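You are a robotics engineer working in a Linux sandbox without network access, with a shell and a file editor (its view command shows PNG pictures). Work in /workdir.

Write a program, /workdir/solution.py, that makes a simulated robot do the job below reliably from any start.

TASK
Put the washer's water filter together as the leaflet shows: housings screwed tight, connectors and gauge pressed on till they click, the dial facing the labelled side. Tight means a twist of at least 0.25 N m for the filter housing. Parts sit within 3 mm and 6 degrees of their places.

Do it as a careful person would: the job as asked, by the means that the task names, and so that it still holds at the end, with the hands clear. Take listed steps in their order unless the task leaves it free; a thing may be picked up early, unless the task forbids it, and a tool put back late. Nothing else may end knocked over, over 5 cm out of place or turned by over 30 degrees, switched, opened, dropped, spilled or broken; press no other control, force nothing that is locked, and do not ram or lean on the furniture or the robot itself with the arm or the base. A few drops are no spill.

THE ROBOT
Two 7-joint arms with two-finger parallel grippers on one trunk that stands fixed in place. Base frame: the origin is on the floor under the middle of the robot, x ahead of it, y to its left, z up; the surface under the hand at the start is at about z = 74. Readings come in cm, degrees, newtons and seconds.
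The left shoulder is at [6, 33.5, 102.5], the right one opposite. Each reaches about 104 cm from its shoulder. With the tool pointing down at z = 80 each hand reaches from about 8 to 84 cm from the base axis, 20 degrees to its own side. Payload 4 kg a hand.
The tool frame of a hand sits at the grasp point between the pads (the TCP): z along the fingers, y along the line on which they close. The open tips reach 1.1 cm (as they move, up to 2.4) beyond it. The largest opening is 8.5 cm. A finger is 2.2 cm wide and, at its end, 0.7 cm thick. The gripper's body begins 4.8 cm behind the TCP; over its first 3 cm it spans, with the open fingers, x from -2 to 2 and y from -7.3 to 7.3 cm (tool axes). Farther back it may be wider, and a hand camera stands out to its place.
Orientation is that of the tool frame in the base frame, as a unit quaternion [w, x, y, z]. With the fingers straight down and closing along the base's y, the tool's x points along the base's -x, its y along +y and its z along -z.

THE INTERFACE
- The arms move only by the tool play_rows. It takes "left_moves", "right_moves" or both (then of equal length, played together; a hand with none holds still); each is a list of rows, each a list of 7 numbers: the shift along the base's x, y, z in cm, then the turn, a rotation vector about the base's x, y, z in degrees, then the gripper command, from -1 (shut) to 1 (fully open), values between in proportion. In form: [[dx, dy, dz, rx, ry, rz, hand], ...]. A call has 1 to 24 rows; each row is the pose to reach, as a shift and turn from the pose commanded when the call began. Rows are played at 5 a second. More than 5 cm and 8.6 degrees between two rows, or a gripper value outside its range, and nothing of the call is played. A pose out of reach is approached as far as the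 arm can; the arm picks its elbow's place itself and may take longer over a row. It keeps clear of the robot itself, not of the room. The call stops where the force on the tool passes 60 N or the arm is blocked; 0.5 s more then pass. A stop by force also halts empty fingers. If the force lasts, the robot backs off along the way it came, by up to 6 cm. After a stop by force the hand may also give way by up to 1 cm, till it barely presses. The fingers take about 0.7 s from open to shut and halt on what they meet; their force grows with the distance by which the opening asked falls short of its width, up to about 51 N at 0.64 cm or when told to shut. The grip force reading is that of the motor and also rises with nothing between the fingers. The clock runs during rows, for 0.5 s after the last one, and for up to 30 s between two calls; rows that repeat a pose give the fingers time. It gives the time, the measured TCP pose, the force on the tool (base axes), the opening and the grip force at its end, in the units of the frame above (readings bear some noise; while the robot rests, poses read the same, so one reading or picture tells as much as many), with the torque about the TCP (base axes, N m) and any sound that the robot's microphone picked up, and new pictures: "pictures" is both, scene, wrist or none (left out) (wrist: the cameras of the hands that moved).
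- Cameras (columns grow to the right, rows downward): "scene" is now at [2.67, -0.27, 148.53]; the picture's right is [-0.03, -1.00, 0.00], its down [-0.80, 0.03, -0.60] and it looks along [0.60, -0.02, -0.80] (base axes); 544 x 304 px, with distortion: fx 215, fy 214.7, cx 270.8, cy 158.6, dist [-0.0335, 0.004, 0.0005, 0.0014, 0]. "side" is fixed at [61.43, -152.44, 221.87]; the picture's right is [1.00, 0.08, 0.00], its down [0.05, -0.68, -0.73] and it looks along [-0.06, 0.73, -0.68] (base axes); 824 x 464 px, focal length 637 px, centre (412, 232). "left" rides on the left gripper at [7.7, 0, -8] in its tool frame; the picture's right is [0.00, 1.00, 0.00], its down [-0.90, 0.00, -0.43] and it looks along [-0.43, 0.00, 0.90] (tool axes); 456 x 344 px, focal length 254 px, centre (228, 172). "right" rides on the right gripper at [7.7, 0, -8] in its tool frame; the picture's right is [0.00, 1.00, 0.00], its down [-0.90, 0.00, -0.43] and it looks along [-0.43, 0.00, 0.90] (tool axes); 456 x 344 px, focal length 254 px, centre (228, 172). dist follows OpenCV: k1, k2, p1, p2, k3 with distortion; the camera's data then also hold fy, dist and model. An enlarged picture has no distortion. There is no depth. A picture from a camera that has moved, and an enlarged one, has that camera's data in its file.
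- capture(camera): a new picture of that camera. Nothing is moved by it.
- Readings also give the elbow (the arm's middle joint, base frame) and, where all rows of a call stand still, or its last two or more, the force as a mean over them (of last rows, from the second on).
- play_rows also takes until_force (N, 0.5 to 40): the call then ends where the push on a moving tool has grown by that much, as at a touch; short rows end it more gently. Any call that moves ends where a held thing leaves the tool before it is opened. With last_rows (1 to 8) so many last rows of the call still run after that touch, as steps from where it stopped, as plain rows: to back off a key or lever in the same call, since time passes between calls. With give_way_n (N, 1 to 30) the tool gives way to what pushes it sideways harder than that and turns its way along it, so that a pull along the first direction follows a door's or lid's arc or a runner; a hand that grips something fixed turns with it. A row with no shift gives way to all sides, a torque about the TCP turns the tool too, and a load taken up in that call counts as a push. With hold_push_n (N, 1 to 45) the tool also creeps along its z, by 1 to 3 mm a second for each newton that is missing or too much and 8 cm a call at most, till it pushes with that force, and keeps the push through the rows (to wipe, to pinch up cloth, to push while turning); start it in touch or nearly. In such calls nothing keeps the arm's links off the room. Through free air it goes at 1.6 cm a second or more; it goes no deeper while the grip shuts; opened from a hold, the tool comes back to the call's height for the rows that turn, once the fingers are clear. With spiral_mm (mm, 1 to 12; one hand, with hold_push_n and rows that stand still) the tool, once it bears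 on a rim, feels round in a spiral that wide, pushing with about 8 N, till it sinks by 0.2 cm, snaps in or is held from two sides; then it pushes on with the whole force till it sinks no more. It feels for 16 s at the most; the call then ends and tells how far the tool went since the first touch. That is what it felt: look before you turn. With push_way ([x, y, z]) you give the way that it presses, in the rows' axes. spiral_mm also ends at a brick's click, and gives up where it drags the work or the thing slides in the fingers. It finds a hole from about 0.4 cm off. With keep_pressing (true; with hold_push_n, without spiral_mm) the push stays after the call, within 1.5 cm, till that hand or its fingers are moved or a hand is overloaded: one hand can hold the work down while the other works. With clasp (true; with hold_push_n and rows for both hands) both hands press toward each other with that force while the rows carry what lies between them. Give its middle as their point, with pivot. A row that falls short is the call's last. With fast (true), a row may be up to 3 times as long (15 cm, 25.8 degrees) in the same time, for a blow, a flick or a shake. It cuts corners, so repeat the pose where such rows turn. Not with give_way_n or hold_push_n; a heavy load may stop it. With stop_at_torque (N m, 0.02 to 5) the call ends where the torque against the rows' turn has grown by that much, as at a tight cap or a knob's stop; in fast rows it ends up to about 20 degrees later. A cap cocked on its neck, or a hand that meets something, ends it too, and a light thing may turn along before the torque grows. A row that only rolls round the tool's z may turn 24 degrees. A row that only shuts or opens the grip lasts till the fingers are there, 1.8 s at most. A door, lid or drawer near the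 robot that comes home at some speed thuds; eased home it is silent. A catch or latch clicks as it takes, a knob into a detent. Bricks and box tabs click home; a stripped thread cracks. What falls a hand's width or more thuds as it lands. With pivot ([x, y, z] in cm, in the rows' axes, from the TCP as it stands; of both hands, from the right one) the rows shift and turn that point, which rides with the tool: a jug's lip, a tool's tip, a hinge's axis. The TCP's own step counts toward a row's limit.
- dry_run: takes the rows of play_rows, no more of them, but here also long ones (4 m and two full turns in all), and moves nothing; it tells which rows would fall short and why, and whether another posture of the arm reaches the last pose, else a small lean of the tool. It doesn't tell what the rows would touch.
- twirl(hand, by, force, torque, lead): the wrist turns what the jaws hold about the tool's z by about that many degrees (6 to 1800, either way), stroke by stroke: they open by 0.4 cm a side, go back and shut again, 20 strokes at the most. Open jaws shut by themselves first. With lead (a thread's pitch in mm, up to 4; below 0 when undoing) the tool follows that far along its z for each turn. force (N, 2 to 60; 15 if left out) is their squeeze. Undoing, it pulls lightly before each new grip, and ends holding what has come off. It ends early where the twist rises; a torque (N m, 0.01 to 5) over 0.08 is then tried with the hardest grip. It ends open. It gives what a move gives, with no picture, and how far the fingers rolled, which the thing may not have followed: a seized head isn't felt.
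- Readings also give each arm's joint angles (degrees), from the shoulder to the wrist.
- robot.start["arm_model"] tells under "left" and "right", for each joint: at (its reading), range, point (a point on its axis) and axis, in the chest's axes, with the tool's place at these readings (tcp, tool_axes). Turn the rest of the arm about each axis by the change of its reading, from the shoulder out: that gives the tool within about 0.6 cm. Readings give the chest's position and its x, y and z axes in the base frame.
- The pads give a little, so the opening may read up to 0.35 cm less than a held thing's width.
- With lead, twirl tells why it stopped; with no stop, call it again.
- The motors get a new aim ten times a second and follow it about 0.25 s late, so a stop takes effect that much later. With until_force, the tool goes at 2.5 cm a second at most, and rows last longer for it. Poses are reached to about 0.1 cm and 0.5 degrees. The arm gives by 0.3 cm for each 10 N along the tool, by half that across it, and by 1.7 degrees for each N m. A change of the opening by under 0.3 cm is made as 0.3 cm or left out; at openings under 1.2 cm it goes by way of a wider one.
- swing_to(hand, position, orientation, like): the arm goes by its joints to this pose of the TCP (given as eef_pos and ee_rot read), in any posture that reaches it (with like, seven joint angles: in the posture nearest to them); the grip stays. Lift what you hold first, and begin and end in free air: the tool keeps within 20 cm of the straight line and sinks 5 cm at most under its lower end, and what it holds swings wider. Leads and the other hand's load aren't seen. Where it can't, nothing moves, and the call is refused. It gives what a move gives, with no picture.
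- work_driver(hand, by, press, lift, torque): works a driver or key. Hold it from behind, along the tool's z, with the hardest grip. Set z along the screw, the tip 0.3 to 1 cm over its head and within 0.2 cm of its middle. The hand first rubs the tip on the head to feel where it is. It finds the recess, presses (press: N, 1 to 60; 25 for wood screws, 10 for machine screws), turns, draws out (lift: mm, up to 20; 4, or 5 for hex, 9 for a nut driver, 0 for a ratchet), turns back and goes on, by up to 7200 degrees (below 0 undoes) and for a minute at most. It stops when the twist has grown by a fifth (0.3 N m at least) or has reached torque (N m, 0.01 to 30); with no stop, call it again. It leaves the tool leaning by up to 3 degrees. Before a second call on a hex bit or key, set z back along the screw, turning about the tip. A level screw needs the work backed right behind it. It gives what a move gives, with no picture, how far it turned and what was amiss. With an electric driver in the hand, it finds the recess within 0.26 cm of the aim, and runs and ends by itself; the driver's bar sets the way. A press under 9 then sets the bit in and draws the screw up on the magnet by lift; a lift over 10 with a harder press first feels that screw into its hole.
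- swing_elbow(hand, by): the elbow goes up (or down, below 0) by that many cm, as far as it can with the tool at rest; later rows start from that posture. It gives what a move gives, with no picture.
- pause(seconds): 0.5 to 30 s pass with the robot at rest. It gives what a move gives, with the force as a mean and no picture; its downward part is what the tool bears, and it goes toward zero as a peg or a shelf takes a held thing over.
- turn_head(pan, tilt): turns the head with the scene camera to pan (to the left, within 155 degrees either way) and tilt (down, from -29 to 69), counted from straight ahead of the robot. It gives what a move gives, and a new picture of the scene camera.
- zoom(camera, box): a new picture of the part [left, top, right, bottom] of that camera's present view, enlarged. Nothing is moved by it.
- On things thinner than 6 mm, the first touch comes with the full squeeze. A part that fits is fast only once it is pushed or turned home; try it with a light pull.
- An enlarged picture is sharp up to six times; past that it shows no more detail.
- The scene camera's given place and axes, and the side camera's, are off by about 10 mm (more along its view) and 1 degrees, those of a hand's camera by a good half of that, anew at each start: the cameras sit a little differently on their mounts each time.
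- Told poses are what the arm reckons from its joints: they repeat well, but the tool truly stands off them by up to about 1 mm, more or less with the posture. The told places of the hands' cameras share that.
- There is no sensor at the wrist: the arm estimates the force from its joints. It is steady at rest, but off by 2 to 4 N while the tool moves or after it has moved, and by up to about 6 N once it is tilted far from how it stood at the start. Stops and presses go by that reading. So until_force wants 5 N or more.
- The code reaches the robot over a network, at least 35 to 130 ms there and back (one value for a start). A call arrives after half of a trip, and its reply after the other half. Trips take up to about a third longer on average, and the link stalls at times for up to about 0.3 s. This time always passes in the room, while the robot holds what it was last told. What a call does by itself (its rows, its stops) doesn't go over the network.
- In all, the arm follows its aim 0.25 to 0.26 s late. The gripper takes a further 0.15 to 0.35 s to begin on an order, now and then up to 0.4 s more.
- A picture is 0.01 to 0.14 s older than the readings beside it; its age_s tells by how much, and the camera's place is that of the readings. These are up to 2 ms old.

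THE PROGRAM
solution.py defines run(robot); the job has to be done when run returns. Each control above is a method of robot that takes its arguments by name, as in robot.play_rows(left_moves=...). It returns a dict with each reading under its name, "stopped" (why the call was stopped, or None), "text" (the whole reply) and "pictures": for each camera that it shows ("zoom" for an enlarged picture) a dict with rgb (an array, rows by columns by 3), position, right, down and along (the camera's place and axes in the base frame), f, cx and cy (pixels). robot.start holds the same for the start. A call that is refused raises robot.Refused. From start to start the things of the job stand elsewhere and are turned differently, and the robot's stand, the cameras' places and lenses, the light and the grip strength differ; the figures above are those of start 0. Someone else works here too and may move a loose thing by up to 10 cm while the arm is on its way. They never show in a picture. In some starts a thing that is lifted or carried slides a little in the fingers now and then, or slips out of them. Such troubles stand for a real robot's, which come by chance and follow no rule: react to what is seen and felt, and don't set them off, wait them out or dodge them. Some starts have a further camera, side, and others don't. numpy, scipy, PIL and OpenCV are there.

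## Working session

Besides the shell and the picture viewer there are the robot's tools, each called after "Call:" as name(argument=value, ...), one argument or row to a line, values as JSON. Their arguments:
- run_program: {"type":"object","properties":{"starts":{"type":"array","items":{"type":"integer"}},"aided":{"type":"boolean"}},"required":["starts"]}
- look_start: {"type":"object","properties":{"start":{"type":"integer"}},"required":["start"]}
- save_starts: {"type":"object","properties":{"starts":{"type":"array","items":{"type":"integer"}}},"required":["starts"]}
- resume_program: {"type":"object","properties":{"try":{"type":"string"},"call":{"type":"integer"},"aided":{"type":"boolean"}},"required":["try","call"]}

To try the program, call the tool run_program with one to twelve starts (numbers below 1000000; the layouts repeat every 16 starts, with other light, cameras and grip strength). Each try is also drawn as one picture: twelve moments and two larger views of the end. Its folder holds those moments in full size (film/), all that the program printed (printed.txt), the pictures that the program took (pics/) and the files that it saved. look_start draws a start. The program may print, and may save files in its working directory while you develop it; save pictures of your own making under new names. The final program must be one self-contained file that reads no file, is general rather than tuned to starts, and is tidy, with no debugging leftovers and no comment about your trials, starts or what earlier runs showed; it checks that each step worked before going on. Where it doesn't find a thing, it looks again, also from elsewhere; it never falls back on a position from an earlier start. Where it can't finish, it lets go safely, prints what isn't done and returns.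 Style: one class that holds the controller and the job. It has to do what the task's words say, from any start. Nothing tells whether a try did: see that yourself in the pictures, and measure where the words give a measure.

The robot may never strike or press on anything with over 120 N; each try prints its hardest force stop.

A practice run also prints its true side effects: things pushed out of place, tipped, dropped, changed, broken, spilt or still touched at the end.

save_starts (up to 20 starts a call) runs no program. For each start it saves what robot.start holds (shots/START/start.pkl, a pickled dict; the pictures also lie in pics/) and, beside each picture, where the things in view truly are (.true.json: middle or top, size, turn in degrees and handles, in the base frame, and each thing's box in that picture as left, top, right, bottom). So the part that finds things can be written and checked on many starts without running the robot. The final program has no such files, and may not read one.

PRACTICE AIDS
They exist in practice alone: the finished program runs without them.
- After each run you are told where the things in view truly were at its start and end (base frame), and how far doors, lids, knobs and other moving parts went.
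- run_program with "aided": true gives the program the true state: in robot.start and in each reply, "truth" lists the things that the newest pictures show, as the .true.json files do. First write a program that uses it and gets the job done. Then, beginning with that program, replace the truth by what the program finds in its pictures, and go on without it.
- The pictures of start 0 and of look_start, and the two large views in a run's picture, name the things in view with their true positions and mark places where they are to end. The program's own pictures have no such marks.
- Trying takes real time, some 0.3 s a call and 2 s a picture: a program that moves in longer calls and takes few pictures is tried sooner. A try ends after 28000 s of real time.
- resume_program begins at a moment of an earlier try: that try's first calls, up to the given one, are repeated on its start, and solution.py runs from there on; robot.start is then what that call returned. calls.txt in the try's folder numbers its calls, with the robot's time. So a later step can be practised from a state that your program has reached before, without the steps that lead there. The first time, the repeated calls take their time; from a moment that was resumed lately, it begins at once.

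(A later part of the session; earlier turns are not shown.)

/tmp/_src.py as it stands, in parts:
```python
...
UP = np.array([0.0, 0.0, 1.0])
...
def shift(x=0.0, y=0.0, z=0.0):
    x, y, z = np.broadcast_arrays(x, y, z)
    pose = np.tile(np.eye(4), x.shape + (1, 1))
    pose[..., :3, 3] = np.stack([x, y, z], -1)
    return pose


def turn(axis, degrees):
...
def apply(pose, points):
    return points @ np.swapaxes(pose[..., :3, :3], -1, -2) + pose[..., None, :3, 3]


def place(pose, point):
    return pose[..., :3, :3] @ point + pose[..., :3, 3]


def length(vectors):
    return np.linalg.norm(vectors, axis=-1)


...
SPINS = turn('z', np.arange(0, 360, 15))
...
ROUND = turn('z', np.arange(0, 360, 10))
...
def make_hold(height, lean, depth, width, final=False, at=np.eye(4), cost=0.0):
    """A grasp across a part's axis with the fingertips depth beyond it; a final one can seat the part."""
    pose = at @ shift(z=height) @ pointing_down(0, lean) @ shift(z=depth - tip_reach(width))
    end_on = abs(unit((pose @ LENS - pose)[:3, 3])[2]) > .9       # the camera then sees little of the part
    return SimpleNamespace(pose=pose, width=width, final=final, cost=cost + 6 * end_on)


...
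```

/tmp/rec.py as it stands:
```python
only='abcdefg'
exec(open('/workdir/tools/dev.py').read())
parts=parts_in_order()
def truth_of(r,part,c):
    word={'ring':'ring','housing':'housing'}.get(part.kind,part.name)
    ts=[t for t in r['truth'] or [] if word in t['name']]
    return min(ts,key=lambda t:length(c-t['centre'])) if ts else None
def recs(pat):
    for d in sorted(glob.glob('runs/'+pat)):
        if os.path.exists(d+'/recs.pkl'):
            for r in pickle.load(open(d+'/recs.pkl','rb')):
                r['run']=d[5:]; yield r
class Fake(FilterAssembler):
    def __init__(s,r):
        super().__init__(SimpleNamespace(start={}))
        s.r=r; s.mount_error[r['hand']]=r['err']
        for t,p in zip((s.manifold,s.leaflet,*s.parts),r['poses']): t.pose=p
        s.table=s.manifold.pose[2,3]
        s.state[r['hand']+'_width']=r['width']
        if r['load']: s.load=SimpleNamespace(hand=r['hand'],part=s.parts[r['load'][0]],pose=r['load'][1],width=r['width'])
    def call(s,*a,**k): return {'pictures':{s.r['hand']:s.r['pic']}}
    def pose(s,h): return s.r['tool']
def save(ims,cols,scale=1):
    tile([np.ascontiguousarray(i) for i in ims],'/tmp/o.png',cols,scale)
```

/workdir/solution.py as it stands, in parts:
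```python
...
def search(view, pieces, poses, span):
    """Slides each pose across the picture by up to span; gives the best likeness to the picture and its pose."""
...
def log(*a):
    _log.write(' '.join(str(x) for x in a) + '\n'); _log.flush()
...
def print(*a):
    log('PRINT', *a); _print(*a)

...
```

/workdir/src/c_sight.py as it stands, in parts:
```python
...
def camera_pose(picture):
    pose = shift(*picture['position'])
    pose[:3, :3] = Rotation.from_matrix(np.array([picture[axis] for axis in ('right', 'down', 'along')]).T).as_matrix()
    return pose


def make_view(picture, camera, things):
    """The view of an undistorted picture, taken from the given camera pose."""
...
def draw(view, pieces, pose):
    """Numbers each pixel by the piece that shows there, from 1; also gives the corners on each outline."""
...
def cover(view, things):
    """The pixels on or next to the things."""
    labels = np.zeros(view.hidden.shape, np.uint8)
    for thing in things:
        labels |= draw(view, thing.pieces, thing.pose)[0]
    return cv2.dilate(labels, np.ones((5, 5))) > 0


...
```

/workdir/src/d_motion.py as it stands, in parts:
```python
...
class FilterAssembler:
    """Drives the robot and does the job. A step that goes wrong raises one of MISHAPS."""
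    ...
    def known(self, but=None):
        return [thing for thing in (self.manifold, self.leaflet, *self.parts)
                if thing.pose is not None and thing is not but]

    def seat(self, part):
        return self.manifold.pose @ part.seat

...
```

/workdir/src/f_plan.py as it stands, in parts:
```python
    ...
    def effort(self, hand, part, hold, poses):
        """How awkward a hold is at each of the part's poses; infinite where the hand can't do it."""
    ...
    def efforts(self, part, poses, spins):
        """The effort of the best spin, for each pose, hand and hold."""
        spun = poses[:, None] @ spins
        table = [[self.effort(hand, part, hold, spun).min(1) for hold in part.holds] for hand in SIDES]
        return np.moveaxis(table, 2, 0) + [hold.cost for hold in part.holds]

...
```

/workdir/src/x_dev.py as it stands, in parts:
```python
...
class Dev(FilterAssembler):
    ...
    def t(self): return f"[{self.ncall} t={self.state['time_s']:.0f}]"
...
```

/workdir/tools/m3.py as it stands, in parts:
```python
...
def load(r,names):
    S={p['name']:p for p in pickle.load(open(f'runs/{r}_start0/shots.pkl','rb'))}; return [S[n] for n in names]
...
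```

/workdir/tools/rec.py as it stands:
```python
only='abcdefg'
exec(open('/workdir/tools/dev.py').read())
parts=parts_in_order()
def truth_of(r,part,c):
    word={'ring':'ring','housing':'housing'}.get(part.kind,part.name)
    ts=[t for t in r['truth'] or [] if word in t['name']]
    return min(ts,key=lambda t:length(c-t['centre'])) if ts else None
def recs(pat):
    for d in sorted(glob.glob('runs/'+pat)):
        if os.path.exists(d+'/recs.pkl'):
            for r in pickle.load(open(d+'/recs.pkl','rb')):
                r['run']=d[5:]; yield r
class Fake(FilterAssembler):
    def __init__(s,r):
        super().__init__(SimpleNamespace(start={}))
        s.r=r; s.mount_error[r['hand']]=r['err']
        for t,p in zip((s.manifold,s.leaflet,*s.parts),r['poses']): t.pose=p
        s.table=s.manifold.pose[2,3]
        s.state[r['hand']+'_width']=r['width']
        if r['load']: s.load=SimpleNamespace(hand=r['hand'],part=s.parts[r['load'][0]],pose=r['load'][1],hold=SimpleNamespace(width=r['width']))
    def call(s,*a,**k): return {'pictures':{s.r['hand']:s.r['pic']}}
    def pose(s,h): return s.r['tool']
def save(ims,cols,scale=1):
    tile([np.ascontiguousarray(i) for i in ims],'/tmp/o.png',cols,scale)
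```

```bash
cd /workdir && cp bak/039/solution_clean.py solution.py; cat > tools/ab.py <<'EOF'
import re, glob, sys, numpy as np
R = []
for f in sorted(glob.glob('/workdir/runs/' + sys.argv[1] + '/log.txt')):
    L = open(f).read().split('\n')
    for i, l in enumerate(L):
        if l.startswith('DROP'):
            _, var, kind, *n = l.split(); n = list(map(float, n)); d = np.nan; q = None
            for m in L[i + 1:]:
                k = re.search(r'(?:PLAN) (.*) at \[([^\]]*)\] tilt (\d+)', m)
                if k: q = np.array(k[2].split(), float); d = np.hypot(*(q[:2] - n[:2])) if kind in k[1] else 0; break
                if 'not to be seen' in m: d = 99; break
                if 'inspect (' in m: d = 0; break
            R.append((f.split('/')[-2][9:], var, kind, *n, d, q))
def show(name, S):
    d = np.array([r[10] for r in S]); d = d[~np.isnan(d)]
    if len(d): print(f'{name:22s} n {len(d):3d} lost {np.sum(d == 99):2d} >25cm {np.mean(d > 25):.2f} >15cm {np.mean(d > 15):.2f} median {np.median(d):.1f} rows {np.mean([r[9] for r in S]):.0f}')
for v in sorted({r[1] for r in R}): show(v, [r for r in R if r[1] == v])
for v in sorted({r[2] for r in R}): show(v, [r for r in R if r[2] == v])
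for o in (0, 1):
    for a, b in ((0, 3), (3, 4.5), (4.5, 8), (8, 99)): show(f'over {o} h {a}-{b}', [r for r in R if r[7] == o and a <= r[5] < b])
for a, b in ((0, 5), (5, 20), (20, 60), (60, 85), (85, 181)): show(f'bare tilt {a}-{b}', [r for r in R if r[7] == 0 and a <= r[6] < b])
for a, b in ((0, 5), (5, 8), (8, 20)): show(f'bare speed {a}-{b}', [r for r in R if r[7] == 0 and a <= r[8] < b])
for r in R:
    if r[10] == 99: print(*r[:10])
EOF
python tools/ab.py '041_*'; grep -H "GIVEN UP\|Error" runs/041_*/log.txt | cut -c15-150; cat runs/041_*/log.txt | grep PRINT | grep -v 'as \.\.' | sed 's/\(inlet\|outlet\|resin\|carbon\|sediment\|left\|right\)/X/g' | cut -c1-110 | sort | uniq -c | sort -rn
```

```text
new                    n  90 lost  2 >25cm 0.10 >15cm 0.18 median 7.1 rows 20
old                    n  91 lost  2 >25cm 0.09 >15cm 0.29 median 8.2 rows 17
slow                   n  81 lost  2 >25cm 0.05 >15cm 0.16 median 6.3 rows 27
cartridge              n  70 lost  2 >25cm 0.10 >15cm 0.23 median 7.8 rows 22
connector              n  69 lost  3 >25cm 0.12 >15cm 0.23 median 6.6 rows 19
housing                n  79 lost  1 >25cm 0.08 >15cm 0.25 median 8.9 rows 20
strainer               n  44 lost  0 >25cm 0.00 >15cm 0.07 median 3.6 rows 23
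over 0 h 3-4.5         n 123 lost  2 >25cm 0.06 >15cm 0.13 median 5.0 rows 21
over 0 h 4.5-8         n  54 lost  2 >25cm 0.09 >15cm 0.15 median 6.6 rows 23
over 0 h 8-99          n  22 lost  1 >25cm 0.18 >15cm 0.41 median 13.4 rows 23
over 1 h 4.5-8         n  10 lost  0 >25cm 0.00 >15cm 0.10 median 7.3 rows 20
over 1 h 8-99          n  53 lost  1 >25cm 0.09 >15cm 0.40 median 12.3 rows 18
bare tilt 0-5          n  44 lost  1 >25cm 0.07 >15cm 0.14 median 6.5 rows 21
bare tilt 5-20         n  21 lost  1 >25cm 0.05 >15cm 0.14 median 3.2 rows 20
bare tilt 20-60        n  50 lost  0 >25cm 0.06 >15cm 0.14 median 5.2 rows 22
bare tilt 60-85        n  48 lost  2 >25cm 0.17 >15cm 0.31 median 8.2 rows 22
bare tilt 85-181       n  36 lost  1 >25cm 0.03 >15cm 0.06 median 4.6 rows 24
bare speed 0-5         n  43 lost  1 >25cm 0.09 >15cm 0.14 median 5.7 rows 20
bare speed 5-8         n  78 lost  1 >25cm 0.08 >15cm 0.14 median 4.9 rows 25
bare speed 8-20        n  77 lost  3 >25cm 0.06 >15cm 0.19 median 6.5 rows 19
1 old connector 44.6 -29.8 3.6 76.0 0.0 5.0 15.0
11 slow connector 49.2 -30.3 3.5 64.0 0.0 2.0 23.0
3 slow cartridge 48.4 3.9 13.2 0.0 1.0 7.0 19.0
3 new housing 42.7 7.8 11.7 89.0 0.0 8.0 29.0
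7 old connector 52.6 37.6 4.7 6.0 0.0 13.0 17.0
8 new cartridge 51.4 -4.3 5.6 0.0 0.0 12.0 8.0
1/log.txt:GIVEN UP carbon cartridge NONE
1/log.txt:GIVEN UP housing of the resin stage NONE
1/log.txt:GIVEN UP outlet connector NONE
1/log.txt:GIVEN UP gauge at [ 55.94 -12.24  80.04] tilt 1 err [-0.06 -0.04 -0.16] true tilt 0
11/log.txt:GIVEN UP outlet connector NONE
12/log.txt:GIVEN UP housing of the resin stage NONE
14/log.txt:GIVEN UP carbon cartridge NONE
14/log.txt:GIVEN UP outlet connector NONE
2/log.txt:GIVEN UP housing of the resin stage NONE
3/log.txt:GIVEN UP resin cartridge NONE
3/log.txt:GIVEN UP housing of the resin stage NONE
3/log.txt:GIVEN UP strainer NONE
3/log.txt:GIVEN UP inlet connector at [76.91 -2.15 75.38] tilt 90 err [ 5.91 13.85 -0.02] true tilt 90
5/log.txt:GIVEN UP outlet connector NONE
7/log.txt:GIVEN UP housing of the resin stage NONE
7/log.txt:GIVEN UP inlet connector NONE
7/log.txt:GIVEN UP outlet connector NONE
8/log.txt:GIVEN UP resin cartridge NONE
8/log.txt:GIVEN UP housing of the carbon stage NONE
8/log.txt:GIVEN UP housing of the resin stage NONE
     19 PRINT Looking again, as the X hand has no room with the gauge.
      7 PRINT Looking again, as no hand can get at the housing of the X stage.
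      6 PRINT Looking again, as the housing of the X stage is not to be seen.
      6 PRINT Looking again, as the X connector is not to be seen.
      4 PRINT Looking again, as the X cartridge is not to be seen.
      3 PRINT The filter is put together.
      2 PRINT Not fitted: housing of the X stage.
      2 PRINT Not fitted: X connector.
      2 PRINT Looking again, as the strainer slipped out of the fingers.
      2 PRINT Looking again, as the X connector slipped out of the fingers.
      2 PRINT Looking again, as the X cartridge slipped out of the fingers.
      1 PRINT Not fitted: housing of the X stage, X connector, X connector.
      1 PRINT Not fitted: X cartridge, housing of the X stage, strainer, X connector.
      1 PRINT Not fitted: X cartridge, housing of the X stage, housing of the X stage.
      1 PRINT Not fitted: X cartridge, housing of the X stage, X connector, gauge.
      1 PRINT Not fitted: X cartridge, X connector.
      1 PRINT Looking again, as the strainer is not to be seen.
      1 PRINT Looking again, as the sealing ring of the X stage slipped out of the fingers.
      1 PRINT Looking again, as the housing of the X stage slipped out of the fingers.
      1 PRINT Looking again, as the X hand missed the strainer.
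      1 PRINT Looking again, as the X hand missed the housing of the X stage.
      1 PRINT Looking again, as stopped in row 2 (X hand): the held thing X the tool; the commanded pose is now the me
      1 PRINT Looking again, as stopped in row 2 (X hand): the arm was blocked (hand on something outside); the comman
      1 PRINT Looking again, as cannot convert float NaN to integer.
```

```bash
cd /workdir && ls -l --time-style=+%H:%M runs/041_*/log.txt runs/039_start1{49,61}/calls.txt | awk '{print $6, $7}' | tr '\n' ' '; echo; for c in "12 housing" "14 carbon" "14 outlet" "2 housing" "5 outlet" "7 housing" "7 outlet" "3 strainer" "1 carbon" "1 housing"; do set -- $c; echo "== $c"; python - <<EOF
L = open('runs/041_start$1/log.txt').read().split('\n')
e = [i for i, l in enumerate(L) if l.startswith('GIVEN UP $2')][0]; s = max(i for i in range(e) if L[i].startswith('DROP') or 'slipped' in L[i])
K = [l for l in L[s:e] if not any(w in l for w in ('LOOK from', 'inspect None', 'as ..', 'stock', 'SWING', 'not to be seen'))]
for l in K[:7]: print(l[:125])
EOF
done
```

```text
00:00 runs/039_start149/calls.txt 00:00 runs/039_start161/calls.txt 13:48 runs/041_start0/log.txt 15:05 runs/041_start1/log.txt 13:52 runs/041_start11/log.txt 13:46 runs/041_start12/log.txt 13:49 runs/041_start14/log.txt 13:49 runs/041_start15/log.txt 14:05 runs/041_start2/log.txt 13:51 runs/041_start3/log.txt 13:48 runs/041_start4/log.txt 13:35 runs/041_start5/log.txt 13:47 runs/041_start7/log.txt 14:17 runs/041_start8/log.txt 
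== 12 housing
DROP new housing 43.2 -0.0 13.5 83 0 5 30
[639 t=1081] PLAN housing of the resin stage at [20.13  3.42 76.82] tilt 90 err [-0.5 left hold 4 w 5.17 [40. -7. 74.] tilt 0
[646 t=1102]  locate at [19.97  4.08 76.82] tilt 90 err [-0.43 -0.22  0.82] true tilt 75
[648 t=1106]    STOP  ['heard: thud'] z 80.92 F [-2.9, 2.9, 0.2] T [0.21, -0.2, 0.55] {}
[651 t=1112]  take w 0.0 gf 32.4 off [ 0.09 -0.04  0.03 -0.3  -0.11  0.02] F [-2.6, 3.1, -0.5]
PRINT Looking again, as the left hand missed the housing of the resin stage.
== 14 carbon
DROP new cartridge 65.3 -27.6 3.5 32 0 1 17
[190 t=285]    STOP  ['heard: thud, thud'] z 102.83 F [1.0, 1.9, 0.4] T [-0.27, 0.35, 0.12] {}
[239 t=372] PLAN carbon cartridge at [26.08 -5.37 75.91] tilt 90 err [36.6 right hold 7 w 3.78 seat 5.5s
[246 t=388]  locate NONE
== 14 outlet
DROP slow connector 48.5 20.8 7.5 97 0 5 29
[971 t=1904] PLAN inlet connector at [53.46 14.89 75.4 ] tilt 90 err [0.16 left hold 34 w 6.0 [55.   25.   75.41] tilt 90 25.
[974 t=1925]  locate at [53.49 14.93 75.4 ] tilt 90 err [0.19 0.13 0.  ] true tilt 90
[978 t=1931]  take w 6.0 gf 43.1 off [-0.02  0.04 -0.09  0.04  0.14 -0.03] F [0.5, -0.4, 0.7]
[982 t=1938]  load change [ 0.06  0.03 -0.05 -0.   -0.26  0.  ]  tilt 90 err [-0.1   0.15 -0.16] true tilt 90 agree 0.91 w 6.
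[986 t=1944] PLAN inlet connector at [55.01 27.99 75.26] tilt 90 err [ 0.3 left hold 4 w 1.28 [55.   28.   74.03] tilt 0 11.5
[989 t=1951]  locate at [54.69 28.05 75.41] tilt 90 err [-0.01  0.25  0.01] true tilt 90
== 2 housing
DROP slow housing 39.4 -13.6 3.4 31 0 3 38
[614 t=1042] PLAN housing of the carbon stage at [ 38.88 -16.97  78.82] tilt 0 err [-0 right hold 0 w 5.17 seat 0.9s
[617 t=1054]  locate at [ 39.01 -17.02  78.82] tilt 0 err [ 0.01 -0.02  0.02] true tilt 0
[622 t=1061]  take w 5.2 gf 49.4 off [ 0.05  0.04  0.07  0.2   0.04 -0.12] F [-0.6, -0.1, 4.8]
[628 t=1070]  load change [ 0.01 -0.   -0.02 -0.1  -0.15  0.  ] 6] tilt 0 err [-0.01 -0.09 -0.04] true tilt 0 agree 0.73 w 5.
[628 t=1070]  seat [60.95 -7.93 77.19] [ 0. -0.]
[635 t=1147]    twirl 1200 1030.0 6 None
== 5 outlet
DROP slow connector 61.6 33.1 3.5 90 0 7 15
[846 t=1586] PLAN inlet connector at [60.07 35.3  75.37] tilt 90 err [-22. left hold 5 w 2.76 [60. 35. 74.] tilt 0 11.0s
[851 t=1606]  locate at [59.99 35.26 75.37] tilt 90 err [-22.71  53.86  -0.03] true tilt 90
[855 t=1612]  take w 2.73 gf 46.6 off [-0.14  0.1  -0.05  0.12  0.18  0.33] F [1.6, -0.2, 2.8]
[861 t=1622]  load change [-0.18  0.03 -0.09  0.46  0.03 -0.01] ilt 0 err [-22.83  53.58   4.95] true tilt 90 agree 0.89 w 2.
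[865 t=1627] PLAN inlet connector at [59.98 35.   77.  ] tilt 0 err [-22.7 left hold 0 w 1.28 seat 3.1s
[868 t=1631]  locate at [60.01 35.01 77.  ] tilt 0 err [-22.69  53.61   1.6 ] true tilt 90
== 7 housing
DROP old housing 47.9 22.2 7.7 49 0 5 27
[724 t=1093] PLAN housing of the carbon stage at [45.22 12.66 76.83] tilt 90 err [ 0.0 left hold 15 w 5.17 [65.   35.   74.01
[727 t=1107]  locate at [45.31 12.72 76.82] tilt 90 err [0.11 0.02 0.02] true tilt 92
[731 t=1113]  take w 5.13 gf 46.3 off [-0.02 -0.07  0.01 -0.23 -0.02 -0.09] F [2.8, 0.9, 1.3]
[735 t=1120]  load change [-0.   -0.01  0.02  0.43  0.08 -0.01] 2.33] tilt 0 err [0.   0.07 0.03] true tilt 2 agree 0.66 w 5.
[739 t=1128] PLAN housing of the carbon stage at [65.01 34.94 78.9 ] tilt 1 err [0.01  left hold 0 w 5.17 seat 1.2s
[742 t=1133]  locate at [64.98 35.   78.83] tilt 0 err [-0.02  0.1   0.03] true tilt 0
== 7 outlet
DROP old connector 52.6 37.6 4.7 6 0 13 17
[1070 t=1804]    STOP  ['heard: thud'] z 87.49 F [1.3, -0.5, 2.7] T [0.25, 0.06, -0.01] {}
GIVEN UP inlet connector NONE
== 3 strainer
DROP new housing 42.7 7.8 11.7 89 0 8 29
[655 t=1164]    STOP  ['heard: thud, thud'] z 89.31 F [2.0, 1.0, 0.8] T [-0.06, -0.03, -0.01] {}
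GIVEN UP housing of the resin stage NONE
== 1 carbon
DROP slow cartridge 45.6 -9.9 4.6 0 0 7 32
[122 t=194]    STOP  ['heard: thud, thud'] z 103.93 F [-1.3, -1.3, 1.2] T [0.16, -0.18, -0.01] {}
[160 t=257] PLAN carbon cartridge at [59.36 21.96 78.9 ] tilt 95 err [45.0 left hold 4 w 3.78 seat 3.2s
[167 t=273]  locate NONE
[204 t=344] PLAN carbon cartridge at [54.14 24.65 78.27] tilt 90 err [39.8 right hold 5 w 3.78 seat 1.3s
[215 t=369]  locate NONE
[272 t=480] PLAN carbon cartridge at [ 60.35 -12.23  77.19] tilt 102 err [ left hold 4 w 3.78 seat 1.5s
== 1 housing
DROP slow housing 45.1 -1.4 3.5 31 0 6 24
[1243 t=2587] PLAN housing of the carbon stage at [45.32 -0.08 78.83] tilt 0 err [-0.08 left hold 0 w 5.17 seat 0.8s
[1246 t=2611]  locate at [45.32 -0.05 78.83] tilt 0 err [-0.08  0.05  0.03] true tilt 0
[1250 t=2618]  take w 5.2 gf 37.1 off [ 0.05  0.11  0.05  0.19 -0.14  0.  ] F [-0.5, 0.5, 0.8]
[1254 t=2622]  load change [ 0.02  0.18 -0.    0.21 -0.39 -0.01] 5] tilt 0 err [-0.13  0.01 -0.05] true tilt 0 agree 0.74 w 5
[1254 t=2622]  seat [55.9   7.01 77.2 ] [-0.  0.]
[1261 t=2694]    twirl 1200 770.0 5 None
```

```bash
cd /workdir && python - <<'EOF'
import re
for s, name in ((14, 'outlet connector'), (5, 'outlet connector'), (7, 'outlet connector'), (2, 'housing of the resin'), (7, 'housing of the resin'), (1, 'housing of the resin'), (3, 'strainer'), (8, 'housing of the resin')):
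    L = open(f'runs/041_start{s}/log.txt').read().split('\n')
    S = [i for i, l in enumerate(L) if 'stock' in l]; has = [i for i in S if name not in L[i]]
    e = [i for i, l in enumerate(L) if l.startswith('GIVEN UP ' + name)][0]
    a = max(i for i in has if i < e); b = min(i for i in S if i > a); p = max(i for i in S if i < a)
    print('==', s, name)
    for i in range(p, b + 1):
        l = L[i]
        if 'stock' in l: print('  ', ' '.join(re.findall(name.replace('outlet ', '')[:3] + r'\S+\)', l.split('] at')[-1])))
        elif l.startswith('DROP') or 'thud' in l or 'slipped' in l or 'PUSH' in l: print('  ', l[:62])
EOF
```

```text
== 14 outlet connector
   con(61,-37) con(50,-12)
   [582 t=1184]    STOP  ['heard: thud'] z 99.18 F [0.6, 0.2, 0.2
   DROP slow housing 56.2 -8.1 15.5 0 1 6 24
   con(61,-37) con(49,-16)
   DROP slow housing 61.1 -8.8 15.5 0 1 7 23
   [626 t=1266]    STOP  ['heard: thud'] z 96.66 F [0.3, 1.3, 0.6
   con(61,-37)
== 5 outlet connector
   con(83,-18) con(42,4)
   con(83,-18) con(42,4)
   DROP new cartridge 50.4 -0.9 7.5 0 1 12 13
   [102 t=146]    STOP  ['heard: thud'] z 104.01 F [-1.7, 2.2, -1
   con(83,-18)
== 7 outlet connector
   con(39,-2) con(59,-21)
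   DROP old cartridge 46.9 5.6 9.4 74 0 5 25
   con(39,-2) con(59,-21)
   DROP old cartridge 58.3 -4.5 9.5 0 1 13 12
   [375 t=529]    STOP  ['heard: thud'] z 88.43 F [1.6, 1.0, 0.5]
   con(39,-2)
== 2 housing of the resin
   hou(79,25) hou(56,20) hou(42,-2)
   DROP new cartridge 50.2 -18.2 4.0 23 0 9 20
   hou(79,25) hou(56,20) hou(42,-2)
   [428 t=637]    STOP  ['heard: thud, thud'] z 96.14 F [-0.2, -1
   DROP old cartridge 56.0 -3.6 15.5 58 1 3 22
   [429 t=641]    STOP  ['heard: thud'] z 104.09 F [0.4, -1.0, 1.
   hou(79,25) hou(56,20)
== 7 housing of the resin
   hou(30,22) hou(50,8)
   DROP old housing 37.7 25.7 3.5 73 0 13 15
   hou(37,31) hou(50,8)
   DROP new housing 38.8 32.7 3.4 79 0 6 14
   [680 t=1045]    STOP  ['heard: thud, thud'] z 95.29 F [3.2, 0.
   hou(50,8)
== 1 housing of the resin
   hou(45,48) hou(55,42) hou(40,24)
   [996 t=2045]    STOP  ['heard: thud'] z 99.15 F [-1.0, 1.6, -0
   DROP new housing 61.0 23.2 15.2 0 1 13 11
   hou(55,42) hou(69,34) hou(40,24)
   DROP old housing 52.0 39.4 3.4 81 0 13 13
   [1026 t=2095]    STOP  ['heard: thud'] z 89.8 F [-1.4, 0.8, -1
   [1027 t=2100]    STOP  ['heard: thud'] z 93.26 F [-1.2, 0.8, 0
   hou(69,34) hou(40,24)
== 3 strainer
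   str(42,-2)
   [221 t=326]    STOP  ['heard: thud'] z 86.95 F [2.0, 2.3, 2.5]
   DROP old cartridge 60.1 -18.9 7.5 71 1 9 18
   str(42,-2)
   [286 t=420]    STOP  ['heard: thud'] z 97.71 F [1.9, -0.3, 1.1
   DROP slow cartridge 48.4 3.9 13.2 0 1 7 19
   [287 t=421]    STOP  ['heard: thud, thud'] z 95.55 F [0.4, -0.
   
== 8 housing of the resin
   hou(69,38) hou(52,39) hou(60,27)
   DROP slow housing 62.1 37.4 5.6 19 0 6 25
   hou(62,39) hou(52,39) hou(60,27)
   [418 t=627]    STOP  ['heard: thud'] z 93.12 F [0.6, 0.0, -0.4
   DROP new housing 57.3 32.7 9.5 0 0 12 20
   hou(52,39) hou(60,28)
```

```bash
cd /workdir
echo "-- pushes"; grep -c PUSH runs/041_*/log.txt | cut -c15- | tr '\n' ' '; echo; echo "-- 1 gauge"; grep -n -m1 -B9 "no room with the gauge" runs/041_start1/log.txt | cut -c1-150; grep stock runs/041_start1/log.txt | tail -1 | cut -c1-200;  echo "-- 3 inlet"; grep -B22 "GIVEN UP inlet" runs/041_start3/log.txt | grep -v "SWING\|LOOK from" | cut -c1-165 | tail -16; echo "-- blocked"; grep -h -B5 "was blocked" runs/041_*/log.txt | cut -c1-170 | head -7; echo "-- nan"; grep -h -B3 -A3 "NaN" runs/041_*/log.txt | cut -c1-150
```

```text
-- pushes
0/log.txt:1 1/log.txt:5 11/log.txt:1 12/log.txt:1 14/log.txt:0 15/log.txt:0 2/log.txt:2 3/log.txt:20 4/log.txt:0 5/log.txt:0 7/log.txt:0 8/log.txt:0 
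-- 1 gauge
533-[2069 t=4650]  load change [ 0.02  0.02  0.03  0.08  0.42 -0.19]  tilt 90 err [-0.06  0.05 -0.04] true tilt 90 agree 0.72 w 4.2
534-[2073 t=4657] PLAN gauge at [ 45.02 -21.05  74.95] tilt 90 err [- right hold 9 w 4.19 seat 2.2s
535-[2077 t=4669]    SWING 3.3
536-[2079 t=4670]  locate at [ 45.   -21.06  74.96] tilt 90 err [-0.1   0.04 -0.04] true tilt 90
537-[2083 t=4677]  take w 4.2 gf 37.7 off [ 0.06 -0.01  0.03  0.03 -0.01 -0.35] F [-1.2, -3.3, 2.3]
538-[2088 t=4688]  load change [-0.1   0.11 -0.06  0.58  0.44  0.18] 5] tilt 1 err [-0.    0.   -0.15] true tilt 0 agree 0.8 w 4.2
539-[2088 t=4688]  seat [ 55.92 -12.21  76.74] [ 0.03 -0.02]
540-[2098 t=4708]  inspect (array([ 0.01, -0.05, -0.05]), np.float64(0.59)) at [ 55.95 -12.24  80.05] tilt 1 err [-0.05 -0.04 -0.15] true tilt 0 yaw -
541-[2098 t=4708]  take w 8.52 gf 0.1 off [  4.64  10.75  13.3  -25.43 -45.07  55.36] F [1.6, -0.3, 0.1]
542:PRINT Looking again, as the right hand has no room with the gauge.
[2005 t=4439] stock: leaflet [78.84 13.22 74.29] missing ['carbon cartridge', 'housing of the resin stage', 'outlet connector'] at gau(35,-16)
-- 3 inlet
[902 t=1703] NOPLAN inlet connector at [75.93 -5.36 75.38] tilt 90 err [ 4.93 10.64 -0.02] true tilt 90
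[902 t=1703] PUSH inlet connector at [75.93 -5.36 75.38] tilt 90 err [ 4.93 10.64 -0.02] true tilt 90 right [77.9  -9.95 78.19] [-2.    3.46  0.  ] lean 14 3.6s
[909 t=1720]  locate at [74.33 -2.74 75.38] tilt 90 err [ 3.33 13.26 -0.02] true tilt 90
[909 t=1720] NOPLAN inlet connector at [74.33 -2.74 75.38] tilt 90 err [ 3.33 13.26 -0.02] true tilt 90
[909 t=1720] PUSH inlet connector at [74.33 -2.74 75.38] tilt 90 err [ 3.33 13.26 -0.02] true tilt 90 right [73.76  1.04 78.26] [ 0. -4.  0.] lean 28 6.3s
[920 t=1743]  locate at [74.03 -4.45 75.38] tilt 90 err [ 3.03 11.55 -0.02] true tilt 90
[920 t=1743] NOPLAN inlet connector at [74.03 -4.45 75.38] tilt 90 err [ 3.03 11.55 -0.02] true tilt 90
[920 t=1743] PUSH inlet connector at [74.03 -4.45 75.38] tilt 90 err [ 3.03 11.55 -0.02] true tilt 90 right [71.26 -0.68 78.19] [ 2.   -3.46  0.  ] lean 14 14.8s
[927 t=1765]  locate at [76.   -6.96 75.37] tilt 90 err [ 5.    9.04 -0.03] true tilt 90
[927 t=1765] NOPLAN inlet connector at [76.   -6.96 75.37] tilt 90 err [ 5.    9.04 -0.03] true tilt 90
[927 t=1765] PUSH inlet connector at [76.   -6.96 75.37] tilt 90 err [ 5.    9.04 -0.03] true tilt 90 right [ 75.49 -12.27  77.13] [-0.  4.  0.] lean 14 7.6s
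[934 t=1784]  locate at [77.63 -5.19 75.37] tilt 90 err [ 6.63 10.81 -0.03] true tilt 90
[934 t=1784] NOPLAN inlet connector at [77.63 -5.19 75.37] tilt 90 err [ 6.63 10.81 -0.03] true tilt 90
[934 t=1784] PUSH inlet connector at [77.63 -5.19 75.37] tilt 90 err [ 6.63 10.81 -0.03] true tilt 90 right [79.7  -9.95 78.19] [-2.    3.46  0.  ] lean 14 1.0s
[941 t=1799]  locate at [76.91 -2.15 75.38] tilt 90 err [ 5.91 13.85 -0.02] true tilt 90
GIVEN UP inlet connector at [76.91 -2.15 75.38] tilt 90 err [ 5.91 13.85 -0.02] true tilt 90
-- blocked
[61 t=99]    SWING 2.6
[63 t=100]  locate at [72.46  7.03 75.45] tilt 0 err [-0.04  0.03  0.05] true tilt 0
[67 t=107]  take w 0.73 gf 42.9 off [-0.03 -0.03 -0.14  0.02 -0.3   0.09] F [0.0, 0.4, 1.1]
[71 t=111]  load change [-0.07  0.04  0.05 -0.06  0.2  -0.02] 1.64] tilt 1 err [0.   0.09 0.04] true tilt 1 agree 0.92 w 0.73
[71 t=111]  seat [60.95  2.06 76.67] [-0.03 -0.01]
[75 t=116]    STOP row 2 (left hand): the arm was blocked (hand on something outside) [] z 80.97 F [2.2, -1.1, -2.5] T [-0.14, -0.36, 0.07] {}
PRINT Looking again, as stopped in row 2 (left hand): the arm was blocked (hand on something outside); the commanded pose is now the measured one.
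-- nan
[814 t=1652]  locate at [53.8  25.25 74.7 ] tilt 90 err [ 0.1   0.05 -0.  ] true tilt 90
[818 t=1658]  take w 1.36 gf 38.8 off [ 0.02 -0.02  0.02 -0.03  0.47  0.12] F [2.0, 1.1, 0.7]
[822 t=1667]    SWING 3.2
PRINT Looking again, as cannot convert float NaN to integer.
[829 t=1681]    SWING 3.6
[831 t=1682]  load change [ 0.02 -0.02 -0.01 -0.18 -0.1   0.  ]  tilt 90 err [ 0.08  0.03 -0.05] true tilt 90 agree 0.77 w 1.36
[843 t=1700]  inspect None NONE
```

```bash
cd /workdir && grep stock runs/041_start3/log.txt | awk -F't=' '{split($2,a,"]"); if (a[1]<1700) l=$0} END{print l}' | cut -c1-220; cat > /tmp/a.py <<'EOF'
exec(open('/workdir/tools/rec.py').read())
np.set_printoptions(precision=2, suppress=True, linewidth=200)
R = list(recs('041_start3')); r = [r for r in R if r['call'] <= 909][-1]; j = Fake(r); j.load = None; p = j.parts[10]
print([(q.name, place(q.pose, q.middle).round()) for q in j.parts[5:10] if q.pose is not None])
print('here', j.efforts(p, p.pose[None], p.spins).min(), 'seat', j.efforts(p, j.seat(p)[None], SPINS)[0, :, 0])
hold = make_hold(5.3, 0, 1.2, 1.98, at=turn('z', 90))
for x in (56, 61):
  for y in (-8, -3, 2, 7):
    j = FilterAssembler(SimpleNamespace(start={})); j.manifold.pose = shift(x, y, 74)
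    for q in j.parts: q.pose = j.seat(q)
    g = j.parts[-1]
    print(x, y, *(''.join('.' if np.isfinite(e) else 'X' for e in j.effort(h, g, hold, g.pose @ ROUND)) for h in ('right', 'left')))
import json
for f in sorted(glob.glob('runs/041_start15/pics/*t.json')):
    c = json.load(open(f))
    if c['along'][2] > -.45: print(f[-14:], c['position'], c['along'])
EOF
python /tmp/a.py; grep -m1 "yaw" runs/041_start1/log.txt | cut -c140-; grep -B6 NaN runs/041_start15/log.txt | grep PLAN | cut -c1-150
```

```text
[738 t=1315] stock: leaflet [81.43  1.03 74.26] missing ['resin cartridge', 'housing of the resin stage', 'strainer'] at con(71,-16) con(53,-27) gau(75,6)
[('housing of the sediment stage', array([56., 10., 82.])), ('housing of the carbon stage', array([56.,  2., 82.])), ('housing of the resin stage', array([58., 15., 81.]))]
here 1.4527823940644817 seat [inf inf]
56 -8 ............................XXXXX... XXXXXXXXXXXXXXXXXXXXXXXXXXXXXXXXXXXX
56 -3 ............................XXXXX... XXXXXXXXXXXXXXXXXXXXXXXXXXXXXXXXXXXX
56 2 .............................XXXXX.. .....................XXX............
56 7 .............................XXXXX.. .....................XXX............
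61 -8 ...........................XXXXX.... XXXXXXXXXXXXXXXXXXXXXXXXXXXXXXXXXXXX
61 -3 ............................XXXXX... XXXXXXXXXXXXXXXXXXXXXXXXXXXXXXXXXXXX
61 2 ............................XXXXX... XXXXXXXXXXXXXXXXXXXXXXXXXXXXXXXXXXXX
61 7 .............................XXXX... ......................XXX...........
142_right.json [51.21, 10.21, 80.93] [-0.4679, 0.8189, -0.3325]
319_right.json [61.13, -39.59, 82.66] [0.0032, 0.997, -0.0781]
204_right.json [53.33, -5.54, 81.21] [-0.2358, 0.9115, -0.3368]
343_right.json [56.34, -33.58, 81.7] [0.7012, -0.7092, -0.0732]
456_right.json [62.0, -53.8, 81.86] [0.2628, 0.9613, -0.0828]
875_right.json [60.03, 14.83, 81.07] [0.0046, 0.9453, -0.3261]
919_right.json [48.55, 1.42, 81.09] [-0.2453, 0.9121, -0.3285]
988_right.json [51.22, 10.44, 81.11] [-0.4726, 0.8159, -0.3332]
0 yaw -119.8 dial False
[809 t=1629] PLAN strainer at [53.61 25.15 74.7 ] tilt 90 err [-0.0 right hold 5 w 1.35 [60. 28. 74.] tilt 0 10.6s
```

```bash
cd /workdir && cat > /tmp/a.py <<'EOF'
exec(open('/workdir/tools/rec.py').read())
np.set_printoptions(precision=2, suppress=True, linewidth=200)
R = list(recs('041_start1')); r = [r for r in R if r['call'] <= 2110][-1]; j = Fake(r); j.load = None; g = j.parts[-1]; g.pose = j.seat(g)
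print([(q.name, place(q.pose, q.middle).round().tolist()) for q in j.parts if q.pose is not None and length((q.pose - j.seat(q))[:3, 3]) > .5])
hold = make_hold(5.3, 0, 1.2, 1.98, at=turn('z', 90))
print(''.join('.' if np.isfinite(e) else 'X' for e in j.effort('right', g, hold, g.pose @ ROUND)))
R = list(recs('041_start15')); a = [r for r in R if r['call'] <= 822][-1]; j = Fake(a)
import json
from PIL import Image
pic = json.load(open('runs/041_start15/pics/875_right.json')); pic['rgb'] = np.array(Image.open('runs/041_start15/pics/875_right.png').convert('RGB'))
v = make_view(pic, camera_pose(pic) @ a['err'], [])
print([(t.name, round(cover(v, [t]).mean(), 2)) for t in j.known() if cover(v, [t]).mean() > .2])
n = bad = 0
for r in recs('03[08]_*'):
    j = Fake(r); cam = camera_pose(r['pic']); n += 1
    if j.manifold.pose is None: continue
    v = None
    for t in j.known():
        back = [p for p in t.pieces if ((apply(t.pose, p.corners) - cam[:3, 3]) @ cam[:3, 2]).min() < 1]
        if back:
            v = v or make_view(r['pic'], cam, []); c = (draw(v, back, t.pose)[0] > 0).mean()
            if c > .1: bad += 1; print(r['run'], r['tag'], t.name, round(c, 2))
print(n, bad)
EOF
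python /tmp/a.py 2>&1 | tail -14 | cut -c1-330
```

```text
030_start96 inspect inlet connector leaflet 0.1
030_start97 locate sealing ring of the sediment stage leaflet 0.2
030_start97 locate sealing ring of the resin stage leaflet 0.15
030_start97 inspect strainer leaflet 0.11
030_start97 locate inlet connector leaflet 0.13
030_start98 locate outlet connector leaflet 0.17
038_start120 locate carbon cartridge leaflet 0.18
038_start120 locate inlet connector leaflet 0.12
038_start139 locate sealing ring of the carbon stage leaflet 0.11
038_start141 load gauge manifold 0.1
038_start144 inspect resin cartridge leaflet 0.11
038_start144 inspect housing of the sediment stage leaflet 0.14
038_start144 inspect inlet connector leaflet 0.1
1060 40
```

```bash
cd /workdir && python /tmp/a.py > /tmp/a.txt 2>&1; head -3 /tmp/a.txt | cut -c1-330; tail -n +4 /tmp/a.txt | grep -v leaflet
```

```text
[('housing of the resin stage', [59.0, -7.0, 81.0])]
XXXXXXXXXXXXXXXXXXXXXXXXXXXXXXXXXXXX
[('sediment cartridge', np.float64(0.95)), ('housing of the sediment stage', np.float64(1.0))]
030_start102 load housing of the carbon stage housing of the sediment stage 0.11
030_start102 load outlet connector resin cartridge 0.58
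030_start102 load outlet connector housing of the resin stage 1.0
030_start111 load inlet connector housing of the carbon stage 0.6
038_start141 load gauge manifold 0.1
1060 40
```

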